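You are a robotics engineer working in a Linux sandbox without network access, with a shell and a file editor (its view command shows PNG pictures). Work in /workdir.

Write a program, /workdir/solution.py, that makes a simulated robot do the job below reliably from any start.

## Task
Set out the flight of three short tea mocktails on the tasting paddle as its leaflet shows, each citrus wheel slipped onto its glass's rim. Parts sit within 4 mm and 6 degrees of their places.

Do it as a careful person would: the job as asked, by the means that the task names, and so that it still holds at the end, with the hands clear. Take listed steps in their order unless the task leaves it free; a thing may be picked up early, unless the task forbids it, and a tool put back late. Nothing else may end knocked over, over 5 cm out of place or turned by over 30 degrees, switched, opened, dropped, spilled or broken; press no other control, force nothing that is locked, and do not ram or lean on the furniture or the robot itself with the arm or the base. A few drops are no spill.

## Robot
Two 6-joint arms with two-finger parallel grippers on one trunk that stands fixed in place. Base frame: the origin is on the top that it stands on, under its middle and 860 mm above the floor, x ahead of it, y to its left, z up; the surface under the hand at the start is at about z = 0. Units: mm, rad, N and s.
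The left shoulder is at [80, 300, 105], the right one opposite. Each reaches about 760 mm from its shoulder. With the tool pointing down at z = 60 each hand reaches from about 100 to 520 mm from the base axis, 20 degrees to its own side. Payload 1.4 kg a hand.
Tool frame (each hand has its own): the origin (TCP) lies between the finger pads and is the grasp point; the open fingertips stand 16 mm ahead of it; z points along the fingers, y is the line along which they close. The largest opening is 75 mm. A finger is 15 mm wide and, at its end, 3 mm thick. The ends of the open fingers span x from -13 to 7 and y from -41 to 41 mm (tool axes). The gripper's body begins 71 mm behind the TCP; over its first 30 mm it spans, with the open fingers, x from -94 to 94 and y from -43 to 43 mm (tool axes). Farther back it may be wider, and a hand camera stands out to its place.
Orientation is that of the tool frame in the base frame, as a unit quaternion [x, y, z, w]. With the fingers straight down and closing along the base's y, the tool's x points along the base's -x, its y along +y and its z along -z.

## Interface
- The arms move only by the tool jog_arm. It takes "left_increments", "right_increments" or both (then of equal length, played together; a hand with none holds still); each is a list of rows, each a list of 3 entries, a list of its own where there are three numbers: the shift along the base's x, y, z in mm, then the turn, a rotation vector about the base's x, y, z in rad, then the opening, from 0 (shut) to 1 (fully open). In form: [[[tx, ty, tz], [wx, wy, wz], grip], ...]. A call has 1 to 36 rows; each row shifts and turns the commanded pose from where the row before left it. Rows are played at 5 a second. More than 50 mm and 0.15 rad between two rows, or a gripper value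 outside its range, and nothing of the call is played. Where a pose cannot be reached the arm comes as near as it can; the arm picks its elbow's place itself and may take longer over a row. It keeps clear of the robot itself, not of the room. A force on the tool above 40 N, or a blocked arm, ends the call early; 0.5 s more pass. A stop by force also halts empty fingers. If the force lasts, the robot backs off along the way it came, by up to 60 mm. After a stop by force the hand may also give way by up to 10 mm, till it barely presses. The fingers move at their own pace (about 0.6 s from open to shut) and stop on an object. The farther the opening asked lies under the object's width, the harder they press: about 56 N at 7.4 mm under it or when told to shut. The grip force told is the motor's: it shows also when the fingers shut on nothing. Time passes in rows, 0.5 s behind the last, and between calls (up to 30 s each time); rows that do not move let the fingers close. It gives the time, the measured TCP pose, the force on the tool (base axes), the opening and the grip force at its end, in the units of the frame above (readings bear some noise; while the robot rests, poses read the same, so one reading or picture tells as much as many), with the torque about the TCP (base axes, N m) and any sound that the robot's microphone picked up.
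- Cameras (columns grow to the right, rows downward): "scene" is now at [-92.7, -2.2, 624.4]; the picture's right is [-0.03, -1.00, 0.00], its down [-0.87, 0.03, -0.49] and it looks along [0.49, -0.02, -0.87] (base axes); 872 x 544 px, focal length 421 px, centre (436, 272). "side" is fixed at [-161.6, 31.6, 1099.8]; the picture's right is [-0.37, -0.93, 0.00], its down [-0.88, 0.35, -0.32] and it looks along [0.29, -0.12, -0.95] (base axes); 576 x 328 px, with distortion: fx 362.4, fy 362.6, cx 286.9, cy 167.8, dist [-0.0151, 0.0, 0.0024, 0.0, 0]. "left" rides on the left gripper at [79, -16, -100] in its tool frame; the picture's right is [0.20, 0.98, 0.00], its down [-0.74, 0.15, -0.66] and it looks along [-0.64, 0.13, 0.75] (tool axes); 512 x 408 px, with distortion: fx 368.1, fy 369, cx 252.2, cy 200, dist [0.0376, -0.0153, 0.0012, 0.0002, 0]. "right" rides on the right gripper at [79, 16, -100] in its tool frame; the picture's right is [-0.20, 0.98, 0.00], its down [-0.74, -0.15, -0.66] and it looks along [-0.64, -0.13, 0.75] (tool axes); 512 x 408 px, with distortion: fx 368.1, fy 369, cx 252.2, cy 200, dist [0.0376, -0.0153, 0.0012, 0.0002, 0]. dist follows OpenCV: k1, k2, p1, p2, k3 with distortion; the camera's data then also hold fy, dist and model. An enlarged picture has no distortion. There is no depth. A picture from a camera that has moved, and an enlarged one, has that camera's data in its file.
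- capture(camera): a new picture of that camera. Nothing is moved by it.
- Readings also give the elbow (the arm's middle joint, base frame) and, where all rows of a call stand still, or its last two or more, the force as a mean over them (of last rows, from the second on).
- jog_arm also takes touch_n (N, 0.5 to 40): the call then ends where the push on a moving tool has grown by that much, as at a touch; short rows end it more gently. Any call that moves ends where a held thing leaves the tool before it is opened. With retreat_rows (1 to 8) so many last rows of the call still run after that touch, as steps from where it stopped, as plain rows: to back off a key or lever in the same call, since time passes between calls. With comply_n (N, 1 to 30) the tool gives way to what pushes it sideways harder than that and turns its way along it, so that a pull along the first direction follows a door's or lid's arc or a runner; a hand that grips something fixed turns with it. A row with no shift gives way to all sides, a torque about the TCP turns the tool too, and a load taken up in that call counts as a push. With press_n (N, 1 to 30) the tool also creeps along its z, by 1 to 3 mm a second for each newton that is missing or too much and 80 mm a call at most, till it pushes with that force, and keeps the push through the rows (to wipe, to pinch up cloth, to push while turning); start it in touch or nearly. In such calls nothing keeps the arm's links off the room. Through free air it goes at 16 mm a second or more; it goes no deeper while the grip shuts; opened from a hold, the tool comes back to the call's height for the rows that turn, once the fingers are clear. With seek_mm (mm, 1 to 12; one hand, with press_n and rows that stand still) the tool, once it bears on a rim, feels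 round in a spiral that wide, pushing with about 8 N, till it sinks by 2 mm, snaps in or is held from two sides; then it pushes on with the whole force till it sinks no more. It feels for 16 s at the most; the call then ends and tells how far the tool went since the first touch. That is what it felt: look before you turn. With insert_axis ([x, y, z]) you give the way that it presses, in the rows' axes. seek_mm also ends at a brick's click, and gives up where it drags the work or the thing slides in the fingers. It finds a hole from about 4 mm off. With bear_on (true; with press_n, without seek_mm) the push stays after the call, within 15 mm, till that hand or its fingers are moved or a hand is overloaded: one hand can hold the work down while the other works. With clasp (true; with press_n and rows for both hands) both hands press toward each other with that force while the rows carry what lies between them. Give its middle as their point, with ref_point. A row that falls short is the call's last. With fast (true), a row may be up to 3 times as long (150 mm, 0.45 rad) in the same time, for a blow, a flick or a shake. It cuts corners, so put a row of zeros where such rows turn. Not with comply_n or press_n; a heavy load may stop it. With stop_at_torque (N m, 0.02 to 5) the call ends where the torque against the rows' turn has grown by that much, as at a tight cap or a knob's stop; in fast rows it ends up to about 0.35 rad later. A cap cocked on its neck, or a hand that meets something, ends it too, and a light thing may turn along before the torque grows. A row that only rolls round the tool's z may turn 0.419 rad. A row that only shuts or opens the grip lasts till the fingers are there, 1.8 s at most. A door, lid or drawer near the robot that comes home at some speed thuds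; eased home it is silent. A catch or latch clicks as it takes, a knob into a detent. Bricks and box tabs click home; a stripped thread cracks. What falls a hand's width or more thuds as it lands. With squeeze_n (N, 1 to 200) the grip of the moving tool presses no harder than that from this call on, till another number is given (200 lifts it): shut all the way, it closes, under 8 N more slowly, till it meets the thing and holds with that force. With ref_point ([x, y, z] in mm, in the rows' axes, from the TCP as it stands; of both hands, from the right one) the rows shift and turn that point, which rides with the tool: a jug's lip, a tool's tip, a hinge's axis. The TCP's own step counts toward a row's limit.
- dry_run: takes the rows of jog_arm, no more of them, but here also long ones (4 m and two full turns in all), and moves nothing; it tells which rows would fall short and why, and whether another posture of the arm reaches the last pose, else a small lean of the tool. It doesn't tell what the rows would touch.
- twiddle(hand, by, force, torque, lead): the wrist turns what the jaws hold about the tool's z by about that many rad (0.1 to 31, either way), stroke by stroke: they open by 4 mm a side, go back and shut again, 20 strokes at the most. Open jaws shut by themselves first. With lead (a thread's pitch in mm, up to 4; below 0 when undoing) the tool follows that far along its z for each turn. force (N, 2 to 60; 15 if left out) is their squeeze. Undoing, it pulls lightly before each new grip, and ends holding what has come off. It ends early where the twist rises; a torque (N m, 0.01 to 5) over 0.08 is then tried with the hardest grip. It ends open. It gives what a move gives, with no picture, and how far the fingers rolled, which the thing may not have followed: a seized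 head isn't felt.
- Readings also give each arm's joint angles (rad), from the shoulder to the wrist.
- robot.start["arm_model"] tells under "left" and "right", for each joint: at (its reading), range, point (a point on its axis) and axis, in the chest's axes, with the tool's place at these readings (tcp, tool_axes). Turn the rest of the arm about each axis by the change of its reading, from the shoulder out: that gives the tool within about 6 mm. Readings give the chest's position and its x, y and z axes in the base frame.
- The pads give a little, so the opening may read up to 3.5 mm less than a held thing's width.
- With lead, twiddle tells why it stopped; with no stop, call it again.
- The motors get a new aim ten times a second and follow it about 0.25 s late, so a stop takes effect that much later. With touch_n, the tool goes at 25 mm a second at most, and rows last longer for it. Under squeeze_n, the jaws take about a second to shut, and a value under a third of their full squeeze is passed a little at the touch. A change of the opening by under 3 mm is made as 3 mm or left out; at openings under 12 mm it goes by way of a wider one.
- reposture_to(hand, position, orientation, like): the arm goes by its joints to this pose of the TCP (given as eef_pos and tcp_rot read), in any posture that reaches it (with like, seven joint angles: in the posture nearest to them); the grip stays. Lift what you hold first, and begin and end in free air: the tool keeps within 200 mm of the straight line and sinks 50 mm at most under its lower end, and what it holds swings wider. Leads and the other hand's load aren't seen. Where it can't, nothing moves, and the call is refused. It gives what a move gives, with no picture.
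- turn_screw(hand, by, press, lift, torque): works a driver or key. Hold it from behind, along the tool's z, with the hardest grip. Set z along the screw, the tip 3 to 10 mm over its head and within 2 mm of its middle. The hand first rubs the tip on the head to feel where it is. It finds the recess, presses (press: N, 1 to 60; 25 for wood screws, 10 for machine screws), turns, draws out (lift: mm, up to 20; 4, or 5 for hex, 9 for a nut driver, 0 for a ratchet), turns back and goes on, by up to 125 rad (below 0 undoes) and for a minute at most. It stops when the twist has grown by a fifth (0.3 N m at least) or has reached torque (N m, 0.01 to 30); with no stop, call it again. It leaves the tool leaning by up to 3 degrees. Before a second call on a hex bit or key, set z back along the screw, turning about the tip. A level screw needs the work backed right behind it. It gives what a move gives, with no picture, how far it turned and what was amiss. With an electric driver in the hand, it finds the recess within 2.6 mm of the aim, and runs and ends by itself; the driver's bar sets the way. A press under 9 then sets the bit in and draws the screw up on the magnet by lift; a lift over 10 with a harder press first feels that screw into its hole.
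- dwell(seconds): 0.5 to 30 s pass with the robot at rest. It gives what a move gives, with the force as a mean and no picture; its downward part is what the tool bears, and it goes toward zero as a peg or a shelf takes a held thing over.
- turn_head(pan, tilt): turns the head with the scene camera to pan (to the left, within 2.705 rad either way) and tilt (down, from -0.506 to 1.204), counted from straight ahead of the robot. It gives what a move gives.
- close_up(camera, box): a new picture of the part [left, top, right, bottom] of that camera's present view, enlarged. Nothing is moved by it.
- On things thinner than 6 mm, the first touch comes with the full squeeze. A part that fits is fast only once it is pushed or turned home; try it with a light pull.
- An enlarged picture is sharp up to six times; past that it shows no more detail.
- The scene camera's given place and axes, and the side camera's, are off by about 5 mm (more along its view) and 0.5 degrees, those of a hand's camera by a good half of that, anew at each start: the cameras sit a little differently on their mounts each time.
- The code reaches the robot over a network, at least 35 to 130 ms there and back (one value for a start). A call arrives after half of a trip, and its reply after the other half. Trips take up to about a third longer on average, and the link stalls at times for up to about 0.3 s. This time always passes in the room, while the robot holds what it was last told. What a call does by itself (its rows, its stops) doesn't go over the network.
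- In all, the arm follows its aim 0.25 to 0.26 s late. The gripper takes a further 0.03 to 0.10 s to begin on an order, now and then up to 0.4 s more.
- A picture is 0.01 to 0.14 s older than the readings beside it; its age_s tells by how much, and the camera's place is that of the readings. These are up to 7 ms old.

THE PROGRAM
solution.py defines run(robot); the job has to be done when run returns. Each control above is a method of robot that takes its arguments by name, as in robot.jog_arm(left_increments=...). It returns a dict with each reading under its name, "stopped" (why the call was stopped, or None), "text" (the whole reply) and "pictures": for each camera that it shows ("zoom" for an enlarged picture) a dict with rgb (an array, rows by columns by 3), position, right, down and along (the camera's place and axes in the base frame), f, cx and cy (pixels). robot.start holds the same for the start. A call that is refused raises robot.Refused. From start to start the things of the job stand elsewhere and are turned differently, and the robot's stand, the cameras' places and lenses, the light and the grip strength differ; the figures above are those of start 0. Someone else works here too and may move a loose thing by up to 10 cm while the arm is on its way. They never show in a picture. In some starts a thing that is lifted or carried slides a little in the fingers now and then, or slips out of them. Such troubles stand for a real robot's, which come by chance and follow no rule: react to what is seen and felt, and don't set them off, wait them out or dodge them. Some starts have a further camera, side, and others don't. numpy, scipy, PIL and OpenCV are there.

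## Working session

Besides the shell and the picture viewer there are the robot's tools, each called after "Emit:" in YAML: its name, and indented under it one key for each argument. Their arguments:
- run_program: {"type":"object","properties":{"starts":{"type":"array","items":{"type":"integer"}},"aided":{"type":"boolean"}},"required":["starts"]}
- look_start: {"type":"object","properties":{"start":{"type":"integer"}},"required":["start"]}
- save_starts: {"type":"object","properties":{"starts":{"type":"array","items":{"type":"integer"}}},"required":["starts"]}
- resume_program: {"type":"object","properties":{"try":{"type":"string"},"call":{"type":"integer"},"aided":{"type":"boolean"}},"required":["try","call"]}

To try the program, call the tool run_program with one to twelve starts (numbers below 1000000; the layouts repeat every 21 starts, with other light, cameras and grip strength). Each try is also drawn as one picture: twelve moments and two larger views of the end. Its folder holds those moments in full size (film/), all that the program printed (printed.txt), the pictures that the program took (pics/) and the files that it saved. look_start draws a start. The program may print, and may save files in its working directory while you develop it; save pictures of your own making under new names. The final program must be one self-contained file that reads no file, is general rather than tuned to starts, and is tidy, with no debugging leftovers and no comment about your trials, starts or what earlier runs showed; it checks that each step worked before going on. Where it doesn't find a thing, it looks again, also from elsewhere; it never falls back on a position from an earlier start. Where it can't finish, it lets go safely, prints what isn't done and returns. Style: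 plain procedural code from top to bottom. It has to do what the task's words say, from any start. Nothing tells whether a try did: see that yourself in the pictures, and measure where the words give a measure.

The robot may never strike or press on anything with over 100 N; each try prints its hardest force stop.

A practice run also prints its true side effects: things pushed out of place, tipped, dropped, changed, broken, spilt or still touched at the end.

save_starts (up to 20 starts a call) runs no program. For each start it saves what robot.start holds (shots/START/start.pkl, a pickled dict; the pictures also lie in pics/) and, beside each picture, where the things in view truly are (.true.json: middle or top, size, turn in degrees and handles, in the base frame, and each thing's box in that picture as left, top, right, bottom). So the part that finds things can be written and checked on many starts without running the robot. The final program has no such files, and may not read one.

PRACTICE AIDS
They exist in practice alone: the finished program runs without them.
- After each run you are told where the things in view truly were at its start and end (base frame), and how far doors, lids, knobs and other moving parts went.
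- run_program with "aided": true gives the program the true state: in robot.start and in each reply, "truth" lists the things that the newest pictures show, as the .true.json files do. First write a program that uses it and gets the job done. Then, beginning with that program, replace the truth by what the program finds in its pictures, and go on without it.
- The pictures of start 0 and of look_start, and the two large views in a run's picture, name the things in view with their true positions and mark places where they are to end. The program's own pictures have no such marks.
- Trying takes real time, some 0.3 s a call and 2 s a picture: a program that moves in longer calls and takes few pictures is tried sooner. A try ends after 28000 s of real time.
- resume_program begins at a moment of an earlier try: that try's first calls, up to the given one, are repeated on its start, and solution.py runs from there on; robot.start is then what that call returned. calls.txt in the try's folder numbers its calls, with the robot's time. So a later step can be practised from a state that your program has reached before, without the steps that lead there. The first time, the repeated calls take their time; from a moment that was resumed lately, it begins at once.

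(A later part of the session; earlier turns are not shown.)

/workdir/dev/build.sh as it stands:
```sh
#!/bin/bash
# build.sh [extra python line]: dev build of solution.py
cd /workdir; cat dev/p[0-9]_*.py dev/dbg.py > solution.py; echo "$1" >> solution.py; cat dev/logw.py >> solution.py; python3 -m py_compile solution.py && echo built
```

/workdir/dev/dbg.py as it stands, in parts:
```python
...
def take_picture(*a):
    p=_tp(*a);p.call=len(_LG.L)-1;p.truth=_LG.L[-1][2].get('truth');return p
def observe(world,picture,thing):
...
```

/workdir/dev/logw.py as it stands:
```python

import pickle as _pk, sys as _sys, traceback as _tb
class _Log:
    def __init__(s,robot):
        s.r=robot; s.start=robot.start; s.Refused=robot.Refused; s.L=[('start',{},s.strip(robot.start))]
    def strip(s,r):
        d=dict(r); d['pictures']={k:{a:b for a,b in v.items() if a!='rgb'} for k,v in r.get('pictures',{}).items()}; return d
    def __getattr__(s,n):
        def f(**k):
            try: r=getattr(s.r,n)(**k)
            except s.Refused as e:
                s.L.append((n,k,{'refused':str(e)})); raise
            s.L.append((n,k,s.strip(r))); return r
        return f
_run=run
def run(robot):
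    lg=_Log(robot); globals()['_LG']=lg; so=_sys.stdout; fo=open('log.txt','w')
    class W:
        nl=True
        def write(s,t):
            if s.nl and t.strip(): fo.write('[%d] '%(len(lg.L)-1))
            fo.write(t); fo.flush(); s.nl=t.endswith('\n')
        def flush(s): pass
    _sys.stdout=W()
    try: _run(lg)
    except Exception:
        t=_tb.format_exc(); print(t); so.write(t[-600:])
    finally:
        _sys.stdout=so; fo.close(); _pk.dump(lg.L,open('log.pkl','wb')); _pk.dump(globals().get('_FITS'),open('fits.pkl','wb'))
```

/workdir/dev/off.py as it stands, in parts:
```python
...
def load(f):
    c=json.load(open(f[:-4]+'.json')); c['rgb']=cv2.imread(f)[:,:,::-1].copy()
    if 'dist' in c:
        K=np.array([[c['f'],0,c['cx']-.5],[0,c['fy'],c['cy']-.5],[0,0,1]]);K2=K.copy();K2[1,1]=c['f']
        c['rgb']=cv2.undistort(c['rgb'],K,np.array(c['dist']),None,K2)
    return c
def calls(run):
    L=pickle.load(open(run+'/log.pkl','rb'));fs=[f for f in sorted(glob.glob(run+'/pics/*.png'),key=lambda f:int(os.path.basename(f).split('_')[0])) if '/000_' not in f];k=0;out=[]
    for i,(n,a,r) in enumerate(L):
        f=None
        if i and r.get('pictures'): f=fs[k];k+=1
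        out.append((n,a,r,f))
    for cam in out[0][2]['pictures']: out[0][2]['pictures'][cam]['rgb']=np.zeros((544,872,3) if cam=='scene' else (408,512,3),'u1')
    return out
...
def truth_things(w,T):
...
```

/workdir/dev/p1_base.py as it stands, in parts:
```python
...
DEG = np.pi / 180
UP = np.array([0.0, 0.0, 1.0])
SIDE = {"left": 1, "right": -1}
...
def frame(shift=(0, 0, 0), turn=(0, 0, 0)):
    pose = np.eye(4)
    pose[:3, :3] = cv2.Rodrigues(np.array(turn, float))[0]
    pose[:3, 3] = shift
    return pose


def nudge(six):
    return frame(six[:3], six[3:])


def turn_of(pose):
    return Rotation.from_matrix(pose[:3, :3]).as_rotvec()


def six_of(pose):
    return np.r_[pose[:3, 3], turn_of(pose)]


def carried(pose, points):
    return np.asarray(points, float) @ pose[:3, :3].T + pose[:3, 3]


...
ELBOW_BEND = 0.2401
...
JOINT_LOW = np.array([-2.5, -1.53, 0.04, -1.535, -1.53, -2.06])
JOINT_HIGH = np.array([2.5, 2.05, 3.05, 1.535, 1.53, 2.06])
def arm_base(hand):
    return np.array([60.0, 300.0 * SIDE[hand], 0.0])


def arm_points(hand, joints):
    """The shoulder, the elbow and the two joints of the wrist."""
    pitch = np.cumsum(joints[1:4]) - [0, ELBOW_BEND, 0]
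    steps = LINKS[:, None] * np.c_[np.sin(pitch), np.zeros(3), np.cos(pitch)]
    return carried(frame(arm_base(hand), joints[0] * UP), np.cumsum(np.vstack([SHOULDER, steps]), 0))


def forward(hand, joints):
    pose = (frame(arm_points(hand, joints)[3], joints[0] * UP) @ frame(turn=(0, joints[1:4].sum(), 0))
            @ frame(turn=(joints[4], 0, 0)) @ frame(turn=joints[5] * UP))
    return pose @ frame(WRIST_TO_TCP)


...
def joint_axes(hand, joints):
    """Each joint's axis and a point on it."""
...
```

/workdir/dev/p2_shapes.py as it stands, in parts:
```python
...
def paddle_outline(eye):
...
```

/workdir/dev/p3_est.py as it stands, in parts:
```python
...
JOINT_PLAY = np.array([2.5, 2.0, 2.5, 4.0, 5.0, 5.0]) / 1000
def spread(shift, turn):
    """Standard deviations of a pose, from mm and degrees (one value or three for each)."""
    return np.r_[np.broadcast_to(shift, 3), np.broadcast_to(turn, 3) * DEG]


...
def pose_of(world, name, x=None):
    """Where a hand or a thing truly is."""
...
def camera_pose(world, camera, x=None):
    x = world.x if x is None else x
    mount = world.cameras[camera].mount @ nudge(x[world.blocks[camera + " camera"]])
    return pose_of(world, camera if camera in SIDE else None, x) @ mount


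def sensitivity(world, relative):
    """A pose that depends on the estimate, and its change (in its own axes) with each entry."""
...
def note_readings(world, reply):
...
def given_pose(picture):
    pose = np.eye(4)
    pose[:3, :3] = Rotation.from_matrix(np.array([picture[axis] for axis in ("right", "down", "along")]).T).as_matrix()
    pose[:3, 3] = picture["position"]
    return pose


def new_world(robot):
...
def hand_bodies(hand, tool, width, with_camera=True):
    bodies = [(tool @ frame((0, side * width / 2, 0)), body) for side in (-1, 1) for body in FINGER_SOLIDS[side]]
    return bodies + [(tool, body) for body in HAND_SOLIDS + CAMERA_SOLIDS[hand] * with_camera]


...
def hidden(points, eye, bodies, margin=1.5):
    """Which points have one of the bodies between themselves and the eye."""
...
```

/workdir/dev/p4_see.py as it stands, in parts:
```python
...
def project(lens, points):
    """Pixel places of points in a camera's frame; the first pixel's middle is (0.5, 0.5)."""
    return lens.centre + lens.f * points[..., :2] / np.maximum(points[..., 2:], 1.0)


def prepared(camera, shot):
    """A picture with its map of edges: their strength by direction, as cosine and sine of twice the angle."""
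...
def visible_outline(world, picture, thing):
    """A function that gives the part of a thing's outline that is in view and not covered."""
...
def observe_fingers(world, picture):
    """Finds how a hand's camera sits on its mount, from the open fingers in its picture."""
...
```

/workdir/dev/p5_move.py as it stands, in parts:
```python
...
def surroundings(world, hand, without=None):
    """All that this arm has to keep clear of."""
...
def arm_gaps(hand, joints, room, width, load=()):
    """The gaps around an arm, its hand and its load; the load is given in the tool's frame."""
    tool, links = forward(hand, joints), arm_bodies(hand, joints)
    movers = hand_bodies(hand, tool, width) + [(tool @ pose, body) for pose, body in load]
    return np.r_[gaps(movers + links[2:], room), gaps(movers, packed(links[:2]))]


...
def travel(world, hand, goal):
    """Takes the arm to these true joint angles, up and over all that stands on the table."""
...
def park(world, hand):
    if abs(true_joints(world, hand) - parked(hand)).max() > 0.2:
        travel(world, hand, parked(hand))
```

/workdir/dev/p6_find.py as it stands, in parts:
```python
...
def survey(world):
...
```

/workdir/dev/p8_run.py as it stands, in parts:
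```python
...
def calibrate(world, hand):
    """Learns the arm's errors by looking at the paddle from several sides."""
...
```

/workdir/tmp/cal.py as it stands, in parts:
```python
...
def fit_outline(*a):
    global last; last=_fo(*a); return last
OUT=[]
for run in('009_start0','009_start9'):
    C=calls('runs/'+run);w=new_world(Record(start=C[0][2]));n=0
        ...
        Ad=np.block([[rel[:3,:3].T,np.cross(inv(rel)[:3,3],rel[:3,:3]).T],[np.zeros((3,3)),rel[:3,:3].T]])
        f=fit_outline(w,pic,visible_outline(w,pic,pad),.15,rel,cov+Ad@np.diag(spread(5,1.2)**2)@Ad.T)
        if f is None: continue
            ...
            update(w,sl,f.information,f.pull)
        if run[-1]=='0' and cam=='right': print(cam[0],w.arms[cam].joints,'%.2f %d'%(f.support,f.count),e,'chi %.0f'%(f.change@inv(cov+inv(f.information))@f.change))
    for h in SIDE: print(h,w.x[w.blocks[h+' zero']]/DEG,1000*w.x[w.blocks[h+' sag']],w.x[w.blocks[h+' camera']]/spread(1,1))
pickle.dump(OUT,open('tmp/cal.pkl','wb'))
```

Emit:
run_program:
  starts: [9]
  aided: true

```text
start 9: the program ran to its end; ended at 190 s after 145 calls; force stops 0; side effects: none; picture: runs/010_start9/film.png
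truly, at the start (base frame, mm): tasting paddle middle [272.0, -112.0, 9.0], turned -97.0 degrees; small tulip glass middle [303.0, 145.0, 45.0], turned -171.0 degrees; ice ball middle [377.0, 147.0, 15.0], turned 147.0 degrees; orange wheel middle [383.0, -352.0, 27.0], turned -87.0 degrees; red mocktail flask middle [168.0, -499.0, 49.0], turned -95.0 degrees; red name card middle [431.0, -23.0, 26.0], turned -88.0 degrees; small tulip glass middle [296.0, 299.0, 45.0], turned 90.0 degrees; ice ball middle [136.0, -100.0, 15.0], turned -14.0 degrees; lemon wheel middle [267.0, -358.0, 27.0], turned -87.0 degrees; yellow mocktail flask middle [444.0, -484.0, 49.0], turned 144.0 degrees; yellow name card middle [434.0, -99.0, 26.0], turned -88.0 degrees; small tulip glass middle [398.0, 259.0, 45.0], turned 130.0 degrees; ice ball middle [132.0, 187.0, 15.0], turned -129.0 degrees; lime wheel middle [325.0, -355.0, 27.0], turned -87.0 degrees; green mocktail flask middle [301.0, -441.0, 49.0], turned -9.0 degrees; green name card middle [429.0, 53.0, 26.0], turned -88.0 degrees
truly, at the end (base frame, mm): tasting paddle middle [272.0, -112.0, 9.0], turned -97.0 degrees; small tulip glass middle [303.0, 145.0, 45.0], turned -171.0 degrees; ice ball middle [377.0, 147.0, 15.0], turned 147.0 degrees; orange wheel middle [383.0, -352.0, 27.0], turned -87.0 degrees; red mocktail flask middle [168.0, -499.0, 49.0], turned -95.0 degrees; red name card middle [431.0, -23.0, 26.0], turned -88.0 degrees; small tulip glass middle [296.0, 299.0, 45.0], turned 90.0 degrees; ice ball middle [136.0, -100.0, 15.0], turned -14.0 degrees; lemon wheel middle [267.0, -358.0, 27.0], turned -87.0 degrees; yellow mocktail flask middle [444.0, -484.0, 49.0], turned 144.0 degrees; yellow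 name card middle [434.0, -99.0, 26.0], turned -88.0 degrees; small tulip glass middle [398.0, 259.0, 45.0], turned 130.0 degrees; ice ball middle [132.0, 187.0, 15.0], turned -129.0 degrees; lime wheel middle [325.0, -355.0, 27.0], turned -87.0 degrees; green mocktail flask middle [301.0, -441.0, 49.0], turned -9.0 degrees; green name card middle [429.0, 53.0, 26.0], turned -88.0 degrees
```

```bash
cd /workdir; cat runs/010_start9/log.txt
```

```text
[11] dwell 0.0 0.1 0.1 0.2 0.2 0.3 0.3 0.4 0.4 0.6 | 0.0 0.0 0.0 0.1 0.1 0.1 0.1 0.2 0.2 0.2 | 0.0 0.1 0.1 0.2 0.2 0.2 0.3 0.3 0.3 0.4 |
[21] still 0.0 0.0 0.1 0.1 0.1 0.1 0.2 0.2 0.2 0.2 | 0.0 0.0 0.1 0.1 0.1 0.1 0.1 0.1 0.1 0.1 | 0.0 0.0 0.0 0.0 0.0 0.0 0.0 0.0 0.0 0.0 |
[31] tiny 0.0 0.1 0.1 0.1 0.1 0.1 0.1 0.1 0.2 0.2 | 0.0 0.0 0.1 0.1 0.1 0.1 0.1 0.1 0.1 0.1 | 0.0 0.0 0.0 0.0 0.0 0.0 0.0 0.0 0.0 0.0 |
[43] x.5 h0 0.0 1.3 1.4 1.5 1.9 3.9 4.0 4.1 5.4 5.4 6.8 7.0 | 0.0 -0.1 0.0 -0.2 0.1 0.0 0.0 0.0 -0.1 -0.1 0.4 0.7 | 0.0 0.6 0.6 0.7 0.4 1.4 1.5 1.5 1.7 1.6 2.0 1.1 |
[55] x-.5 h4 0.0 0.0 -0.5 -1.1 -1.8 -2.5 -2.6 -2.6 -4.1 -4.2 -5.9 -5.9 | 0.0 -0.2 -0.2 -0.3 0.3 0.3 0.2 0.2 0.0 0.0 -1.0 -1.0 | 0.0 0.1 -0.2 -1.1 -1.1 -1.1 -1.2 -1.2 -1.7 -1.7 -2.1 -2.2 |
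[67] z-.5 h0 0.0 0.0 0.0 0.1 -0.2 -0.1 0.0 0.1 0.3 0.1 0.3 0.3 | 0.0 0.1 0.2 0.2 0.1 0.2 0.4 0.5 0.3 -0.5 -0.1 -0.1 | 0.0 -0.1 -0.8 -0.8 -2.3 -2.3 -3.3 -3.3 -4.8 -5.2 -5.4 -5.4 |
[79] z-1 slow 0.0 0.5 0.4 0.4 0.7 0.4 0.4 0.3 0.2 0.2 0.3 0.2 | 0.0 -0.1 0.1 -0.1 0.0 0.4 -0.3 -0.4 -0.1 0.4 0.4 -0.3 | 0.0 -0.2 -1.3 -2.5 -3.4 -4.3 -5.7 -6.9 -7.3 -9.2 -9.2 -10.8 |
[91] z+2 fast 0.0 2.0 3.0 2.2 3.2 2.8 3.4 2.8 3.1 3.2 3.3 3.0 | 0.0 1.6 2.3 2.1 2.0 2.4 2.1 2.7 2.0 3.0 2.5 2.5 | 0.0 3.2 4.9 6.3 9.8 12.4 15.1 17.5 18.8 21.8 23.6 25.7 |
[103] z-2 touch 0.0 -2.5 -2.8 -2.1 -2.3 -2.2 -2.4 -2.3 -1.8 -2.0 -2.3 -2.3 | 0.0 -1.1 -0.7 -1.5 -1.6 -1.3 -1.0 -0.5 -0.1 -0.6 -0.9 -1.5 | 0.0 -3.9 -5.8 -8.4 -10.2 -11.6 -14.2 -15.4 -17.6 -19.8 -22.3 -24.1 |
[113] updown 0.0 0.3 -0.2 0.2 -0.3 -0.1 -0.5 0.7 0.3 0.3 | 0.0 0.0 0.3 0.3 -0.2 0.5 0.7 0.7 0.3 0.8 | 0.0 0.4 0.2 0.8 -0.6 0.6 -0.2 1.8 1.2 2.0 |
[123] updown slow 0.0 0.5 -0.2 0.5 0.7 -0.2 -0.5 -0.1 -0.3 0.4 | 0.0 0.5 0.8 0.4 1.2 0.6 0.6 0.7 0.6 0.6 | 0.0 1.6 1.6 1.4 2.3 1.0 0.2 1.3 1.3 2.2 |
[133] dwell 0.0 0.0 -0.1 -0.1 -0.1 -0.1 -0.1 -0.1 -0.1 -0.1 | 0.0 0.0 -0.1 -0.1 -0.1 -0.1 -0.1 -0.1 -0.1 -0.1 | 0.0 0.0 -0.1 -0.2 -0.2 -0.2 -0.3 -0.3 -0.3 -0.4 |
[145] y.5 h0 0.0 -0.6 -0.5 -0.6 -0.6 -0.7 -1.0 -1.0 -1.3 -0.9 -0.1 0.0 | 0.0 1.0 1.0 1.5 2.0 2.5 3.0 3.1 4.0 4.5 4.9 5.0 | 0.0 0.0 -0.1 -0.2 0.4 0.0 -0.2 -0.2 -0.2 -0.7 0.0 0.0 |
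```

```bash
cd /workdir; export OMP_NUM_THREADS=1 OPENBLAS_NUM_THREADS=1; cat > tmp/rp.py <<'E'
exec(open('dev/off.py').read())
C=calls('runs/008_start0');w=new_world(Record(start=C[0][2]))
for i,(nm,a,r,f) in enumerate(C):
    if 'left_eef_pos' in r: note_readings(w,r)
    if not f: continue
    c=load(f);cam=a['camera'];pic=prepared(cam,c)
    if nm=='capture': w.cameras[cam].mount=given_pose(c);truth_things(w,r['truth']);continue
    if cam=='scene' and i<10:
        for th in w.things.values(): observe(w,pic,th)
    if cam=='right':
        print(i,w.arms[cam].joints,w.arms[cam].levers,'given-fk',six_of(inv(forward(cam,w.arms[cam].joints)@w.cameras[cam].mount)@given_pose(c))/spread(1,1))
        if i<30: print(observe_fingers(w,pic),observe(w,pic,w.things['paddle']))
        else:
            th=w.things['yellow flask'];rel,sl=sensitivity(w,lambda x: inv(camera_pose(w,cam,x))@pose_of(w,th.name,x));print('sd',np.sqrt(np.diag(sl@w.cov@sl.T))/spread(1,1))
            ft=fit_outline(w,pic,visible_outline(w,pic,th),.2,rel,np.diag(spread((12,12,3),1.5)**2));print(ft.support,ft.change/spread(1,1),C[i-1][2]['text'][200:900])
        print(w.x[w.blocks['right zero']]/DEG,1000*w.x[w.blocks['right sag']],w.x[w.blocks['right camera']]/spread(1,1))
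E
python3 tmp/rp.py; ls runs/008_start0 runs/008_start0/film
```

```text
19 [ 0.86  0.25  1.43  1.2  -0.02  0.01] [ 0.    5.93  4.24  0.23  0.01 -0.  ] given-fk [ 0.61  0.08 -0.17  0.07  0.05 -0.09]
True True
[-1.27  1.18  0.37  1.68  0.28 -0.5 ] [0.   0.71 0.16 0.23 0.   0.  ] [-2.73  3.87  5.25 -0.11 -0.03  0.04]
21 [ 0.88  0.07  1.6   1.23 -0.2  -0.86] [0.   4.73 4.22 0.22 0.06 0.  ] given-fk [ 0.19  0.26  0.09  0.14  0.02 -0.06]
True True
[-1.24  1.43  0.38  1.92  0.64 -0.13] [0.   0.25 0.15 0.08 0.47 0.02] [-3.06  3.86  5.19 -0.13  0.1   0.01]
23 [0.89 0.08 1.59 1.22 0.18 0.85] [ 0.    4.78  4.23  0.23 -0.05 -0.  ] given-fk [ 0.38  0.03 -0.3  -0.06 -0.02 -0.03]
True True
[-1.24  1.39  0.27  2.    0.72 -0.09] [0.   0.5  0.1  0.05 0.08 0.01] [-3.17  3.86  5.14 -0.15  0.15  0.02]
87 [-0.44 -0.85  2.7   0.42  0.23  0.22] [ 0.   -0.33  4.8   0.77 -0.06 -0.  ] given-fk [-0.04  0.4  -0.24  0.02  0.11 -0.14]
sd [2.28 1.78 3.01 0.43 0.65 0.64]
0.3146083865276426 [-17.5  -13.23   3.9   -0.31   1.68  -0.02] : 51.9
left_grasp_force: 0.0
left_joint angles: [-2.192, -0.197, 0.0, 1.595, 1.321, 1.557, -0.002]
left_elbow: [78.1, 274.2, 364.1]
right_eef_pos: [254.3, -424.0, 83.3]
right_tcp_rot: [0.338, 0.837, -0.15, 0.404]
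right_ft_force: [-0.4, 0.2, 1.3]
right_mean force: [-0.57, 0.54, 2.19]
right_torque: [-0.01, 0.12, -0.06]
right_width: 60.1
right_grasp_force: 0.0
right_joint angles: [-0.445, -0.845, 0.0, 2.697, 0.419, 1.799, 0.218]
right_elbow: [-100.0, -224.1, 280.2]
right joints allow a turn about the tool's z of: [1.92, -2.443]
chest position: [-0.0, 0.1, 105.1]
chest axes: [[1.0, 0.0, 0.0], [0.0, 1.0, 0.0], [0.0, 0.0, 1.0]]
head pan, tilt: [-0.002, 1.072]
[-1.24  1.39  0.27  2.    0.72 -0.09] [0.   0.5  0.1  0.05 0.08 0.01] [-3.17  3.86  5.14 -0.15  0.15  0.02]
runs/008_start0:
calls.txt
film
film.png
fits.pkl
log.pkl
log.txt
pics
printed.txt
solution.py

runs/008_start0/film:
00_0s.png
01_14s.png
02_26s.png
03_45s.png
04_62s.png
05_76s.png
06_119s.png
07_133s.png
08_156s.png
09_184s.png
10_206s.png
11_246s.png
```

View /workdir/runs/008_start0/film/11_246s.png

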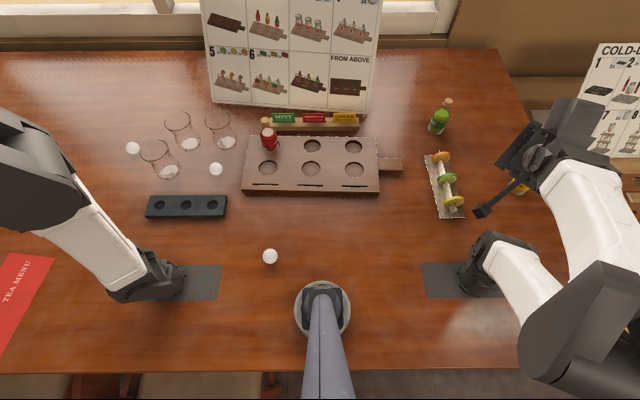

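```bash
cd /workdir; cat > dev/e7.py <<'E'
def run(robot):
    world=new_world(robot);survey(world);rng=np.random.default_rng(6);pad=world.things['paddle']
    pts=carried(pose_of(world,'paddle'),paddle_outline(np.array([0,0,500.]))[::4,:3])
    for hand in SIDE:
        calibrate(world,hand);room=surroundings(world,hand);n=0
        while n<30:
            lo=JOINT_LOW+.1;hi=JOINT_HIGH-.1;lo[3]=-.6+2.0*(n%6)/6;hi[3]=lo[3]+.33;lo[0],hi[0]=sorted((-1.9*SIDE[hand],.9*SIDE[hand]));lo[4],hi[4]=-.8,.8
            q=rng.uniform(lo,hi);T=forward(hand,q)
            if not 70<T[2,3]<230 or T[2,2]>-.3: continue
            cam=T@world.cameras[hand].mount;c=carried(inv(cam),pts);px=project(world.cameras[hand],c)
            ok=(c[:,2]>30)&(px>10).all(1)&(px<(500,400)).all(1)
            if ok.mean()<.45 or norm(c[ok],axis=1).mean()>400 or (ok&~hidden(pts,cam[:3,3],hand_bodies(hand,T,75,False))).mean()<.45 or arm_gaps(hand,q,room,75).min()<28: continue
            try: travel(world,hand,q)
            except Trouble as e: print(e);continue
            take_picture(world,hand);n+=1
        park(world,hand)
E
dev/build.sh "$(cat dev/e7.py)"
```

```text
built
```

Emit:
run_program:
  starts: [0]
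  aided: true

```text
start 0: the program ran to its end; ended at 450 s after 154 calls; force stops 0; side effects: none; picture: runs/011_start0/film.png
truly, at the start (base frame, mm): tasting paddle middle [332.0, -9.0, 9.0], turned -92.0 degrees; small tulip glass middle [400.0, 229.0, 45.0], turned -12.0 degrees; ice ball middle [319.0, 243.0, 15.0], turned 102.0 degrees; orange wheel middle [335.0, -280.0, 27.0], turned -88.0 degrees; red mocktail flask middle [66.0, -104.0, 49.0], turned 22.0 degrees; red name card middle [460.0, 15.0, 26.0], turned -90.0 degrees; small tulip glass middle [317.0, 351.0, 45.0], turned -83.0 degrees; ice ball middle [382.0, 454.0, 15.0], turned -25.0 degrees; lemon wheel middle [219.0, -285.0, 27.0], turned -88.0 degrees; yellow mocktail flask middle [268.0, -449.0, 49.0], turned 3.0 degrees; yellow name card middle [459.0, -61.0, 26.0], turned -90.0 degrees; small tulip glass middle [398.0, 318.0, 45.0], turned -80.0 degrees; ice ball middle [107.0, 103.0, 15.0], turned 100.0 degrees; lime wheel middle [277.0, -283.0, 27.0], turned -88.0 degrees; green mocktail flask middle [446.0, -297.0, 49.0], turned 177.0 degrees; green name card middle [460.0, 91.0, 26.0], turned -90.0 degrees
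truly, at the end (base frame, mm): tasting paddle middle [332.0, -9.0, 9.0], turned -92.0 degrees; small tulip glass middle [400.0, 229.0, 45.0], turned -12.0 degrees; ice ball middle [319.0, 243.0, 15.0], turned 102.0 degrees; orange wheel middle [335.0, -280.0, 27.0], turned -88.0 degrees; red mocktail flask middle [66.0, -104.0, 49.0], turned 22.0 degrees; red name card middle [460.0, 15.0, 26.0], turned -90.0 degrees; small tulip glass middle [317.0, 351.0, 45.0], turned -83.0 degrees; ice ball middle [382.0, 454.0, 15.0], turned -25.0 degrees; lemon wheel middle [219.0, -285.0, 27.0], turned -88.0 degrees; yellow mocktail flask middle [268.0, -449.0, 49.0], turned 3.0 degrees; yellow name card middle [459.0, -61.0, 26.0], turned -90.0 degrees; small tulip glass middle [398.0, 318.0, 45.0], turned -80.0 degrees; ice ball middle [107.0, 103.0, 15.0], turned 100.0 degrees; lime wheel middle [277.0, -283.0, 27.0], turned -88.0 degrees; green mocktail flask middle [446.0, -297.0, 49.0], turned 177.0 degrees; green name card middle [460.0, 91.0, 26.0], turned -90.0 degrees
```

```bash
cd /workdir; export OMP_NUM_THREADS=1 OPENBLAS_NUM_THREADS=1; sed -i "s/('009_start0','009_start9')/('009_start0','011_start0')/; s/spread(5,1.2)/spread(8,2)/; s/if run\[-1\]=='0' and cam=='right'/if run[:3]=='011' and cam=='right'/; s/tmp\/cal.pkl/tmp\/calb.pkl/" tmp/cal.py; python3 tmp/cal.py
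```

```text
left [-0.63 -0.51  0.29 -0.62 -0.05  0.76] [ 0.    1.13  0.45  5.87 -1.13  0.68] [ 0.49 -1.22  1.42 -0.31  0.44 -0.14]
right [-1.39  2.55 -1.42  3.5  -0.22  0.34] [  0.    -0.86   0.49   7.66 -20.45   0.1 ] [-2.13  4.47  5.8   0.29 -0.29  0.03]
r [ 0.86  0.25  1.43  1.2  -0.02  0.01] 0.31 319 [ 10.2  -10.97   5.78   0.29   4.     1.27] chi 4
r [ 0.87  0.08  1.6   1.23 -0.21 -0.87] 0.40 267 [ 1.56 -0.53 -0.69 -0.76  1.14  0.68] chi 7
r [0.88 0.09 1.58 1.23 0.17 0.85] 0.39 189 [-3.81  0.48 -1.53 -0.2   0.81  0.06] chi 10
r [ 1.2  -0.49  2.74 -0.36  0.5  -0.74] 0.36 188 [ 5.15  2.03  5.32 -1.31 -1.07  0.04] chi 53
r [ 0.55 -0.75  2.82 -0.08 -0.7   0.98] 0.36 283 [ 0.21 -2.7   3.76 -0.14  1.18  0.45] chi 20
r [ 1.11 -0.47  2.54  0.11  0.18 -0.39] 0.33 245 [ 3.08 -0.6  -0.78 -0.73 -0.28  0.11] chi 11
r [ 0.83 -0.85  2.59  0.52 -0.48  0.83] 0.44 259 [-0.38 -3.92  0.93 -0.57  0.39 -0.12] chi 4
r [ 0.74 -0.33  2.22  0.82 -0.19  0.08] 0.35 269 [-1.75  0.23  0.71  0.44 -0.22 -0.27] chi 5
r [1.14 0.2  1.4  1.25 0.23 0.68] 0.37 348 [ 0.75 -2.43  0.57  0.67  0.12 -0.08] chi 4
r [ 0.9  -0.31  2.71 -0.53 -0.02 -1.92] 0.41 190 [-1.4   0.98  3.37  0.53 -1.24  0.45] chi 14
r [ 0.97 -0.18  2.37 -0.02  0.32 -1.55] 0.43 194 [-0.1   0.12  2.54  0.41 -0.63  0.27] chi 6
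r [ 1.12 -1.12  2.87  0.34  0.68 -1.73] 0.39 422 [ 0.54 -0.    6.75  2.56 -0.26  1.59] chi 105
r [ 1.19 -1.05  2.74  0.53  0.12  1.26] 0.46 358 [-2.81 -3.13  2.64 -1.31  0.03  0.31] chi 22
r [ 1.12  0.07  1.76  0.76  0.32 -1.37] 0.39 234 [-1.55  2.52 -1.68 -0.29  0.21 -0.4 ] chi 9
r [ 0.32  0.27  1.46  1.19 -0.68 -1.57] 0.38 266 [-6.67 -0.46  2.52 -0.88  0.65  0.45] chi 46
r [ 1.08 -0.44  2.74 -0.39  0.47 -0.68] 0.34 169 [ 2.68 -0.72  1.19 -0.46 -0.33  0.3 ] chi 13
r [ 0.62 -0.76  2.86 -0.2  -0.14  1.88] 0.40 201 [ 1.01 -0.75  3.14  0.3   0.58  0.22] chi 49
r [ 1.1  -0.47  2.53  0.15  0.72 -1.54] 0.43 252 [ 1.59 -0.42  2.08  0.57 -0.28  0.19] chi 9
r [ 0.71 -0.64  2.62  0.43 -0.45  1.28] 0.34 347 [-0.89 -0.22 -1.61 -0.32  0.45 -0.18] chi 5
r [ 0.8  -0.26  1.76  1.03 -0.07 -0.27] 0.40 251 [ 2.35  1.6  -3.13 -0.07  0.14 -0.01] chi 9
r [ 1.09 -0.17  1.86  1.15  0.15 -0.08] 0.38 391 [ 0.41 -1.38 -1.45  0.33 -0.02  0.05] chi 4
r [ 1.29 -0.44  2.77 -0.4   0.6  -1.32] 0.33 201 [ 2.06  1.95  2.96  0.12 -0.86 -0.25] chi 43
r [ 0.82 -0.09  2.39  0.02 -0.47  1.41] 0.35 221 [0.7  0.06 0.61 1.14 0.02 0.16] chi 16
r [ 0.84 -0.58  2.52  0.09 -0.22  1.87] 0.39 287 [-0.89 -3.27  0.65  0.04  0.29 -0.15] chi 3
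r [ 0.6  -1.14  2.72  0.41  0.   -1.43] 0.36 309 [-2.13 -0.43  0.92  0.93 -0.83  0.19] chi 14
r [ 0.63 -0.28  2.1   0.83 -0.28  0.92] 0.35 301 [-0.37  1.1  -0.79 -0.1  -0.51 -0.02] chi 4
r [ 0.22  0.4   1.44  1.08 -0.76 -0.92] 0.42 165 [-7.33  2.82  6.09 -0.68  0.88  0.13] chi 44
r [ 1.3  -0.48  2.83 -0.4   0.41 -1.69] 0.41 193 [ 0.95  3.32  1.73 -0.23 -0.59 -0.19] chi 20
r [ 0.57 -0.7   2.88 -0.2  -0.12 -1.84] 0.37 349 [-1.83  0.27  3.81  0.05 -0.23  0.24] chi 21
r [ 0.94 -0.29  2.47  0.31  0.52 -1.42] 0.41 193 [ 0.71 -2.66  1.65  0.34  0.08  0.16] chi 16
r [ 0.76  0.06  1.95  0.42 -0.35 -0.48] 0.37 208 [ 0.15  3.02 -2.02 -0.11  1.1  -0.23] chi 26
r [ 1.22 -0.15  1.95  0.73  0.62 -1.8 ] 0.39 376 [ 1.09  3.05  0.2  -0.11  0.29  0.05] chi 4
r [ 1.16  0.35  1.28  1.1   0.48 -1.69] 0.40 236 [-1.75  3.21  1.61 -0.   -0.08 -0.02] chi 4
left [-0.87 -0.94  0.47 -0.69 -0.16  1.02] [ 0.    2.02  0.33  8.92 13.18  3.22] [ 0.51 -0.58  1.25 -0.07  0.43 -0.11]
right [-1.9   2.92 -0.71  3.69 -0.64 -0.11] [  0.    -3.71   0.52 -18.87  -0.33  -3.49] [-1.91  3.17  6.22 -0.23 -0.38  0.03]
```

```bash
cd /workdir; export OMP_NUM_THREADS=1 OPENBLAS_NUM_THREADS=1; cat > tmp/cal3.py <<'E'
exec(open('dev/off.py').read())
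D=pickle.load(open('tmp/calb.pkl','rb'))+[d for d in pickle.load(open('tmp/cal.pkl','rb')) if d[0][-1]=='9'];np.set_printoptions(precision=1)
def adj(T): R=T[:3,:3];return np.block([[R,np.cross(T[:3,3],R.T).T],[0*R,R]])
for st,h in(('0','right'),('0','left'),('9','left'),('9','right')):
  S=[d for d in D if d[0][-1]==st and d[1]==h];cam0=S[24][8];P0=S[0][6];rows=[]
  for d in S:
    q=d[2];T=forward(h,q);M=d[7]@nudge(cam0);meas=P0@inv(d[4])@inv(M)     # measured tool
    y=np.r_[meas[:3,3]-T[:3,3],turn_of(meas@inv(T))]
    ax,og=joint_axes(h,q);J=np.c_[np.cross(ax,T[:3,3]-og),ax].T
    tw=lambda F:adj(frame(F[:3,3]-T[:3,3])@frame(turn=turn_of(F)))    # twist in frame F -> at TCP, base axes
    A=tw(P0);N=A@inv(d[5]+np.eye(6)*1e-6)@A.T+J@np.diag(JOINT_PLAY**2)@J.T
    ft={}
    for k in range(6):
        ft['zero%d'%(k+1)]=(J[:,k],.04)
        for nm,v in[('lev',d[3][k]/(5 if k<3 else .5)),('sgn',np.tanh(d[3][k]/.03))]+[('%s%dq%d'%(fn.__name__,m,j+1),fn(m*q[j])) for j in range(6) for fn in(np.sin,np.cos) for m in(1,2,3) if m==1 or j==k]: ft['j%d*%s'%(k+1,nm)]=(J[:,k]*v,.02)
    pts=arm_points(h,q);pitch=np.cumsum(q[1:4])-[0,ELBOW_BEND,0]
    Fs=dict(base=frame(arm_base(h)),pad=P0,cam=T@M,tool=T,**{'L%d'%k:frame(pts[k],q[0]*UP)@frame(turn=(0,pitch[k],0)) for k in range(3)})
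    for nm,F in Fs.items():
        for k in range(6): ft['%s_%s'%(nm,'x y z rx ry rz'.split()[k])]=(tw(F)[:,k],(spread(1,.05) if nm=='pad' else spread(1,.35) if nm=='cam' else spread(5,1))[k])
    W=np.linalg.cholesky(inv(N)).T;rows.append((W@y,{n:(W@v*s,s) for n,(v,s) in ft.items()}))
  y=np.concatenate([r[0] for r in rows]);col={n:np.concatenate([r[1][n][0] for r in rows]) for n in rows[0][1]}
  def fit(ns):
    X=np.array([col[n] for n in ns]).T;x=np.linalg.solve(X.T@X+np.eye(len(ns)),X.T@y);return ((y-X@x)**2).sum()+x@x,x
  ns=[n for n in col if n.startswith(('zero','pad','cam'))];print(st,h,len(S),'chi %.0f'%fit(ns)[0]);n0=len(ns)
  for it in range(6):
    sc=sorted((fit(ns+[n])[0],n) for n in col if n not in ns);print('  ',['%s %.0f'%(n,c) for c,n in sc[:4]]);ns.append(sc[0][1])
  x=fit(ns)[1];print('  ',[(n,round(v*rows[0][1][n][1]*(1 if n[-2:] in('_x','_y','_z') else 1e3),1)) for n,v in list(zip(ns,x.tolist()))[n0:]])
E
python3 tmp/cal3.py | sed 's/np.float64//g'
```

```text
0 right 58 chi 404
   ['base_x 259', 'base_rx 361', 'L0_rx 376', 'j3*sin1q4 381']
   ['base_rx 211', 'base_ry 218', 'L0_rx 237', 'j2*cos1q2 240']
   ['base_ry 190', 'j2*sgn 196', 'j2*cos1q2 198', 'j2*cos2q2 198']
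   ['j2*sgn 174', 'j2*cos1q2 175', 'j2*cos2q2 176', 'j2*cos3q2 181']
   ['base_z 169', 'j2*cos1q6 170', 'L2_z 170', 'j4*lev 170']
   ['L2_z 159', 'j2*cos1q6 166', 'j4*lev 166', 'j6*cos1q2 166']
   [('base_x', (15.1)), ('base_rx', (-7.6)), ('base_ry', (-11.0)), ('j2*sgn', 3.0), ('base_z', (-4.2)), ('L2_z', (-1.8))]
0 left 58 chi 171
   ['base_ry 123', 'j6*cos1q3 158', 'base_x 158', 'j6*sin1q3 159']
   ['j2*sin1q2 115', 'j2*lev 116', 'j2*cos2q2 116', 'j2*cos1q2 116']
   ['j5*sin3q5 110', 'j5*sgn 110', 'j5*sin2q5 110', 'j5*lev 111']
   ['j1*sin1q6 105', 'j6*sin1q6 105', 'j1*sin1q4 106', 'j6*sgn 107']
   ['base_z 102', 'j4*lev 103', 'tool_x 103', 'j6*sin1q2 103']
   ['L1_z 100', 'tool_x 100', 'L0_z 101', 'j6*sin1q2 101']
   [('base_ry', (-15.6)), ('j2*sin1q2', 4.4), ('j5*sin3q5', -3.2), ('j1*sin1q6', 2.3), ('base_z', (-2.2)), ('L1_z', (-0.8))]
9 left 25 chi 97
   ['base_x 61', 'j3*sin1q1 83', 'j3*cos1q6 83', 'j3*cos1q1 85']
   ['j3*sin1q1 46', 'j3*cos1q1 48', 'base_ry 51', 'j2*sin1q1 51']
   ['j2*sgn 42', 'base_z 43', 'L0_z 43', 'j2*cos1q2 44']
   ['j4*lev 39', 'j4*sin1q2 40', 'base_ry 40', 'L0_z 40']
   ['base_ry 37', 'j2*sin1q5 38', 'tool_x 38', 'j6*cos1q6 38']
   ['j2*sin1q2 36', 'j2*lev 36', 'j2*sin2q2 36', 'tool_x 36']
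   [('base_x', (10.3)), ('j3*sin1q1', -10.8), ('j2*sgn', 2.7), ('j4*lev', 5.6), ('base_ry', (-6.6)), ('j2*sin1q2', 3.2)]
9 right 25 chi 60
   ['base_x 46', 'j1*cos3q1 57', 'j1*sin1q1 57', 'j4*sin1q1 58']
   ['j4*lev 44', 'j3*sin1q1 44', 'j1*cos3q1 44', 'j3*sin1q5 44']
   ['j1*cos3q1 42', 'j3*sin1q1 42', 'j3*sin1q5 42', 'base_y 42']
   ['base_y 40', 'j3*sin1q1 40', 'j3*sin1q5 40', 'j2*sin1q5 41']
   ['j3*sin1q1 38', 'j3*sin1q5 38', 'j2*sin1q5 38', 'base_ry 38']
   ['j3*sin1q6 36', 'j5*sgn 36', 'j2*sin1q6 36', 'j2*cos1q6 37']
   [('base_x', (4.8)), ('j4*lev', 4.2), ('j1*cos3q1', 2.5), ('base_y', (-1.6)), ('j3*sin1q1', 7.0), ('j3*sin1q6', -2.1)]
```

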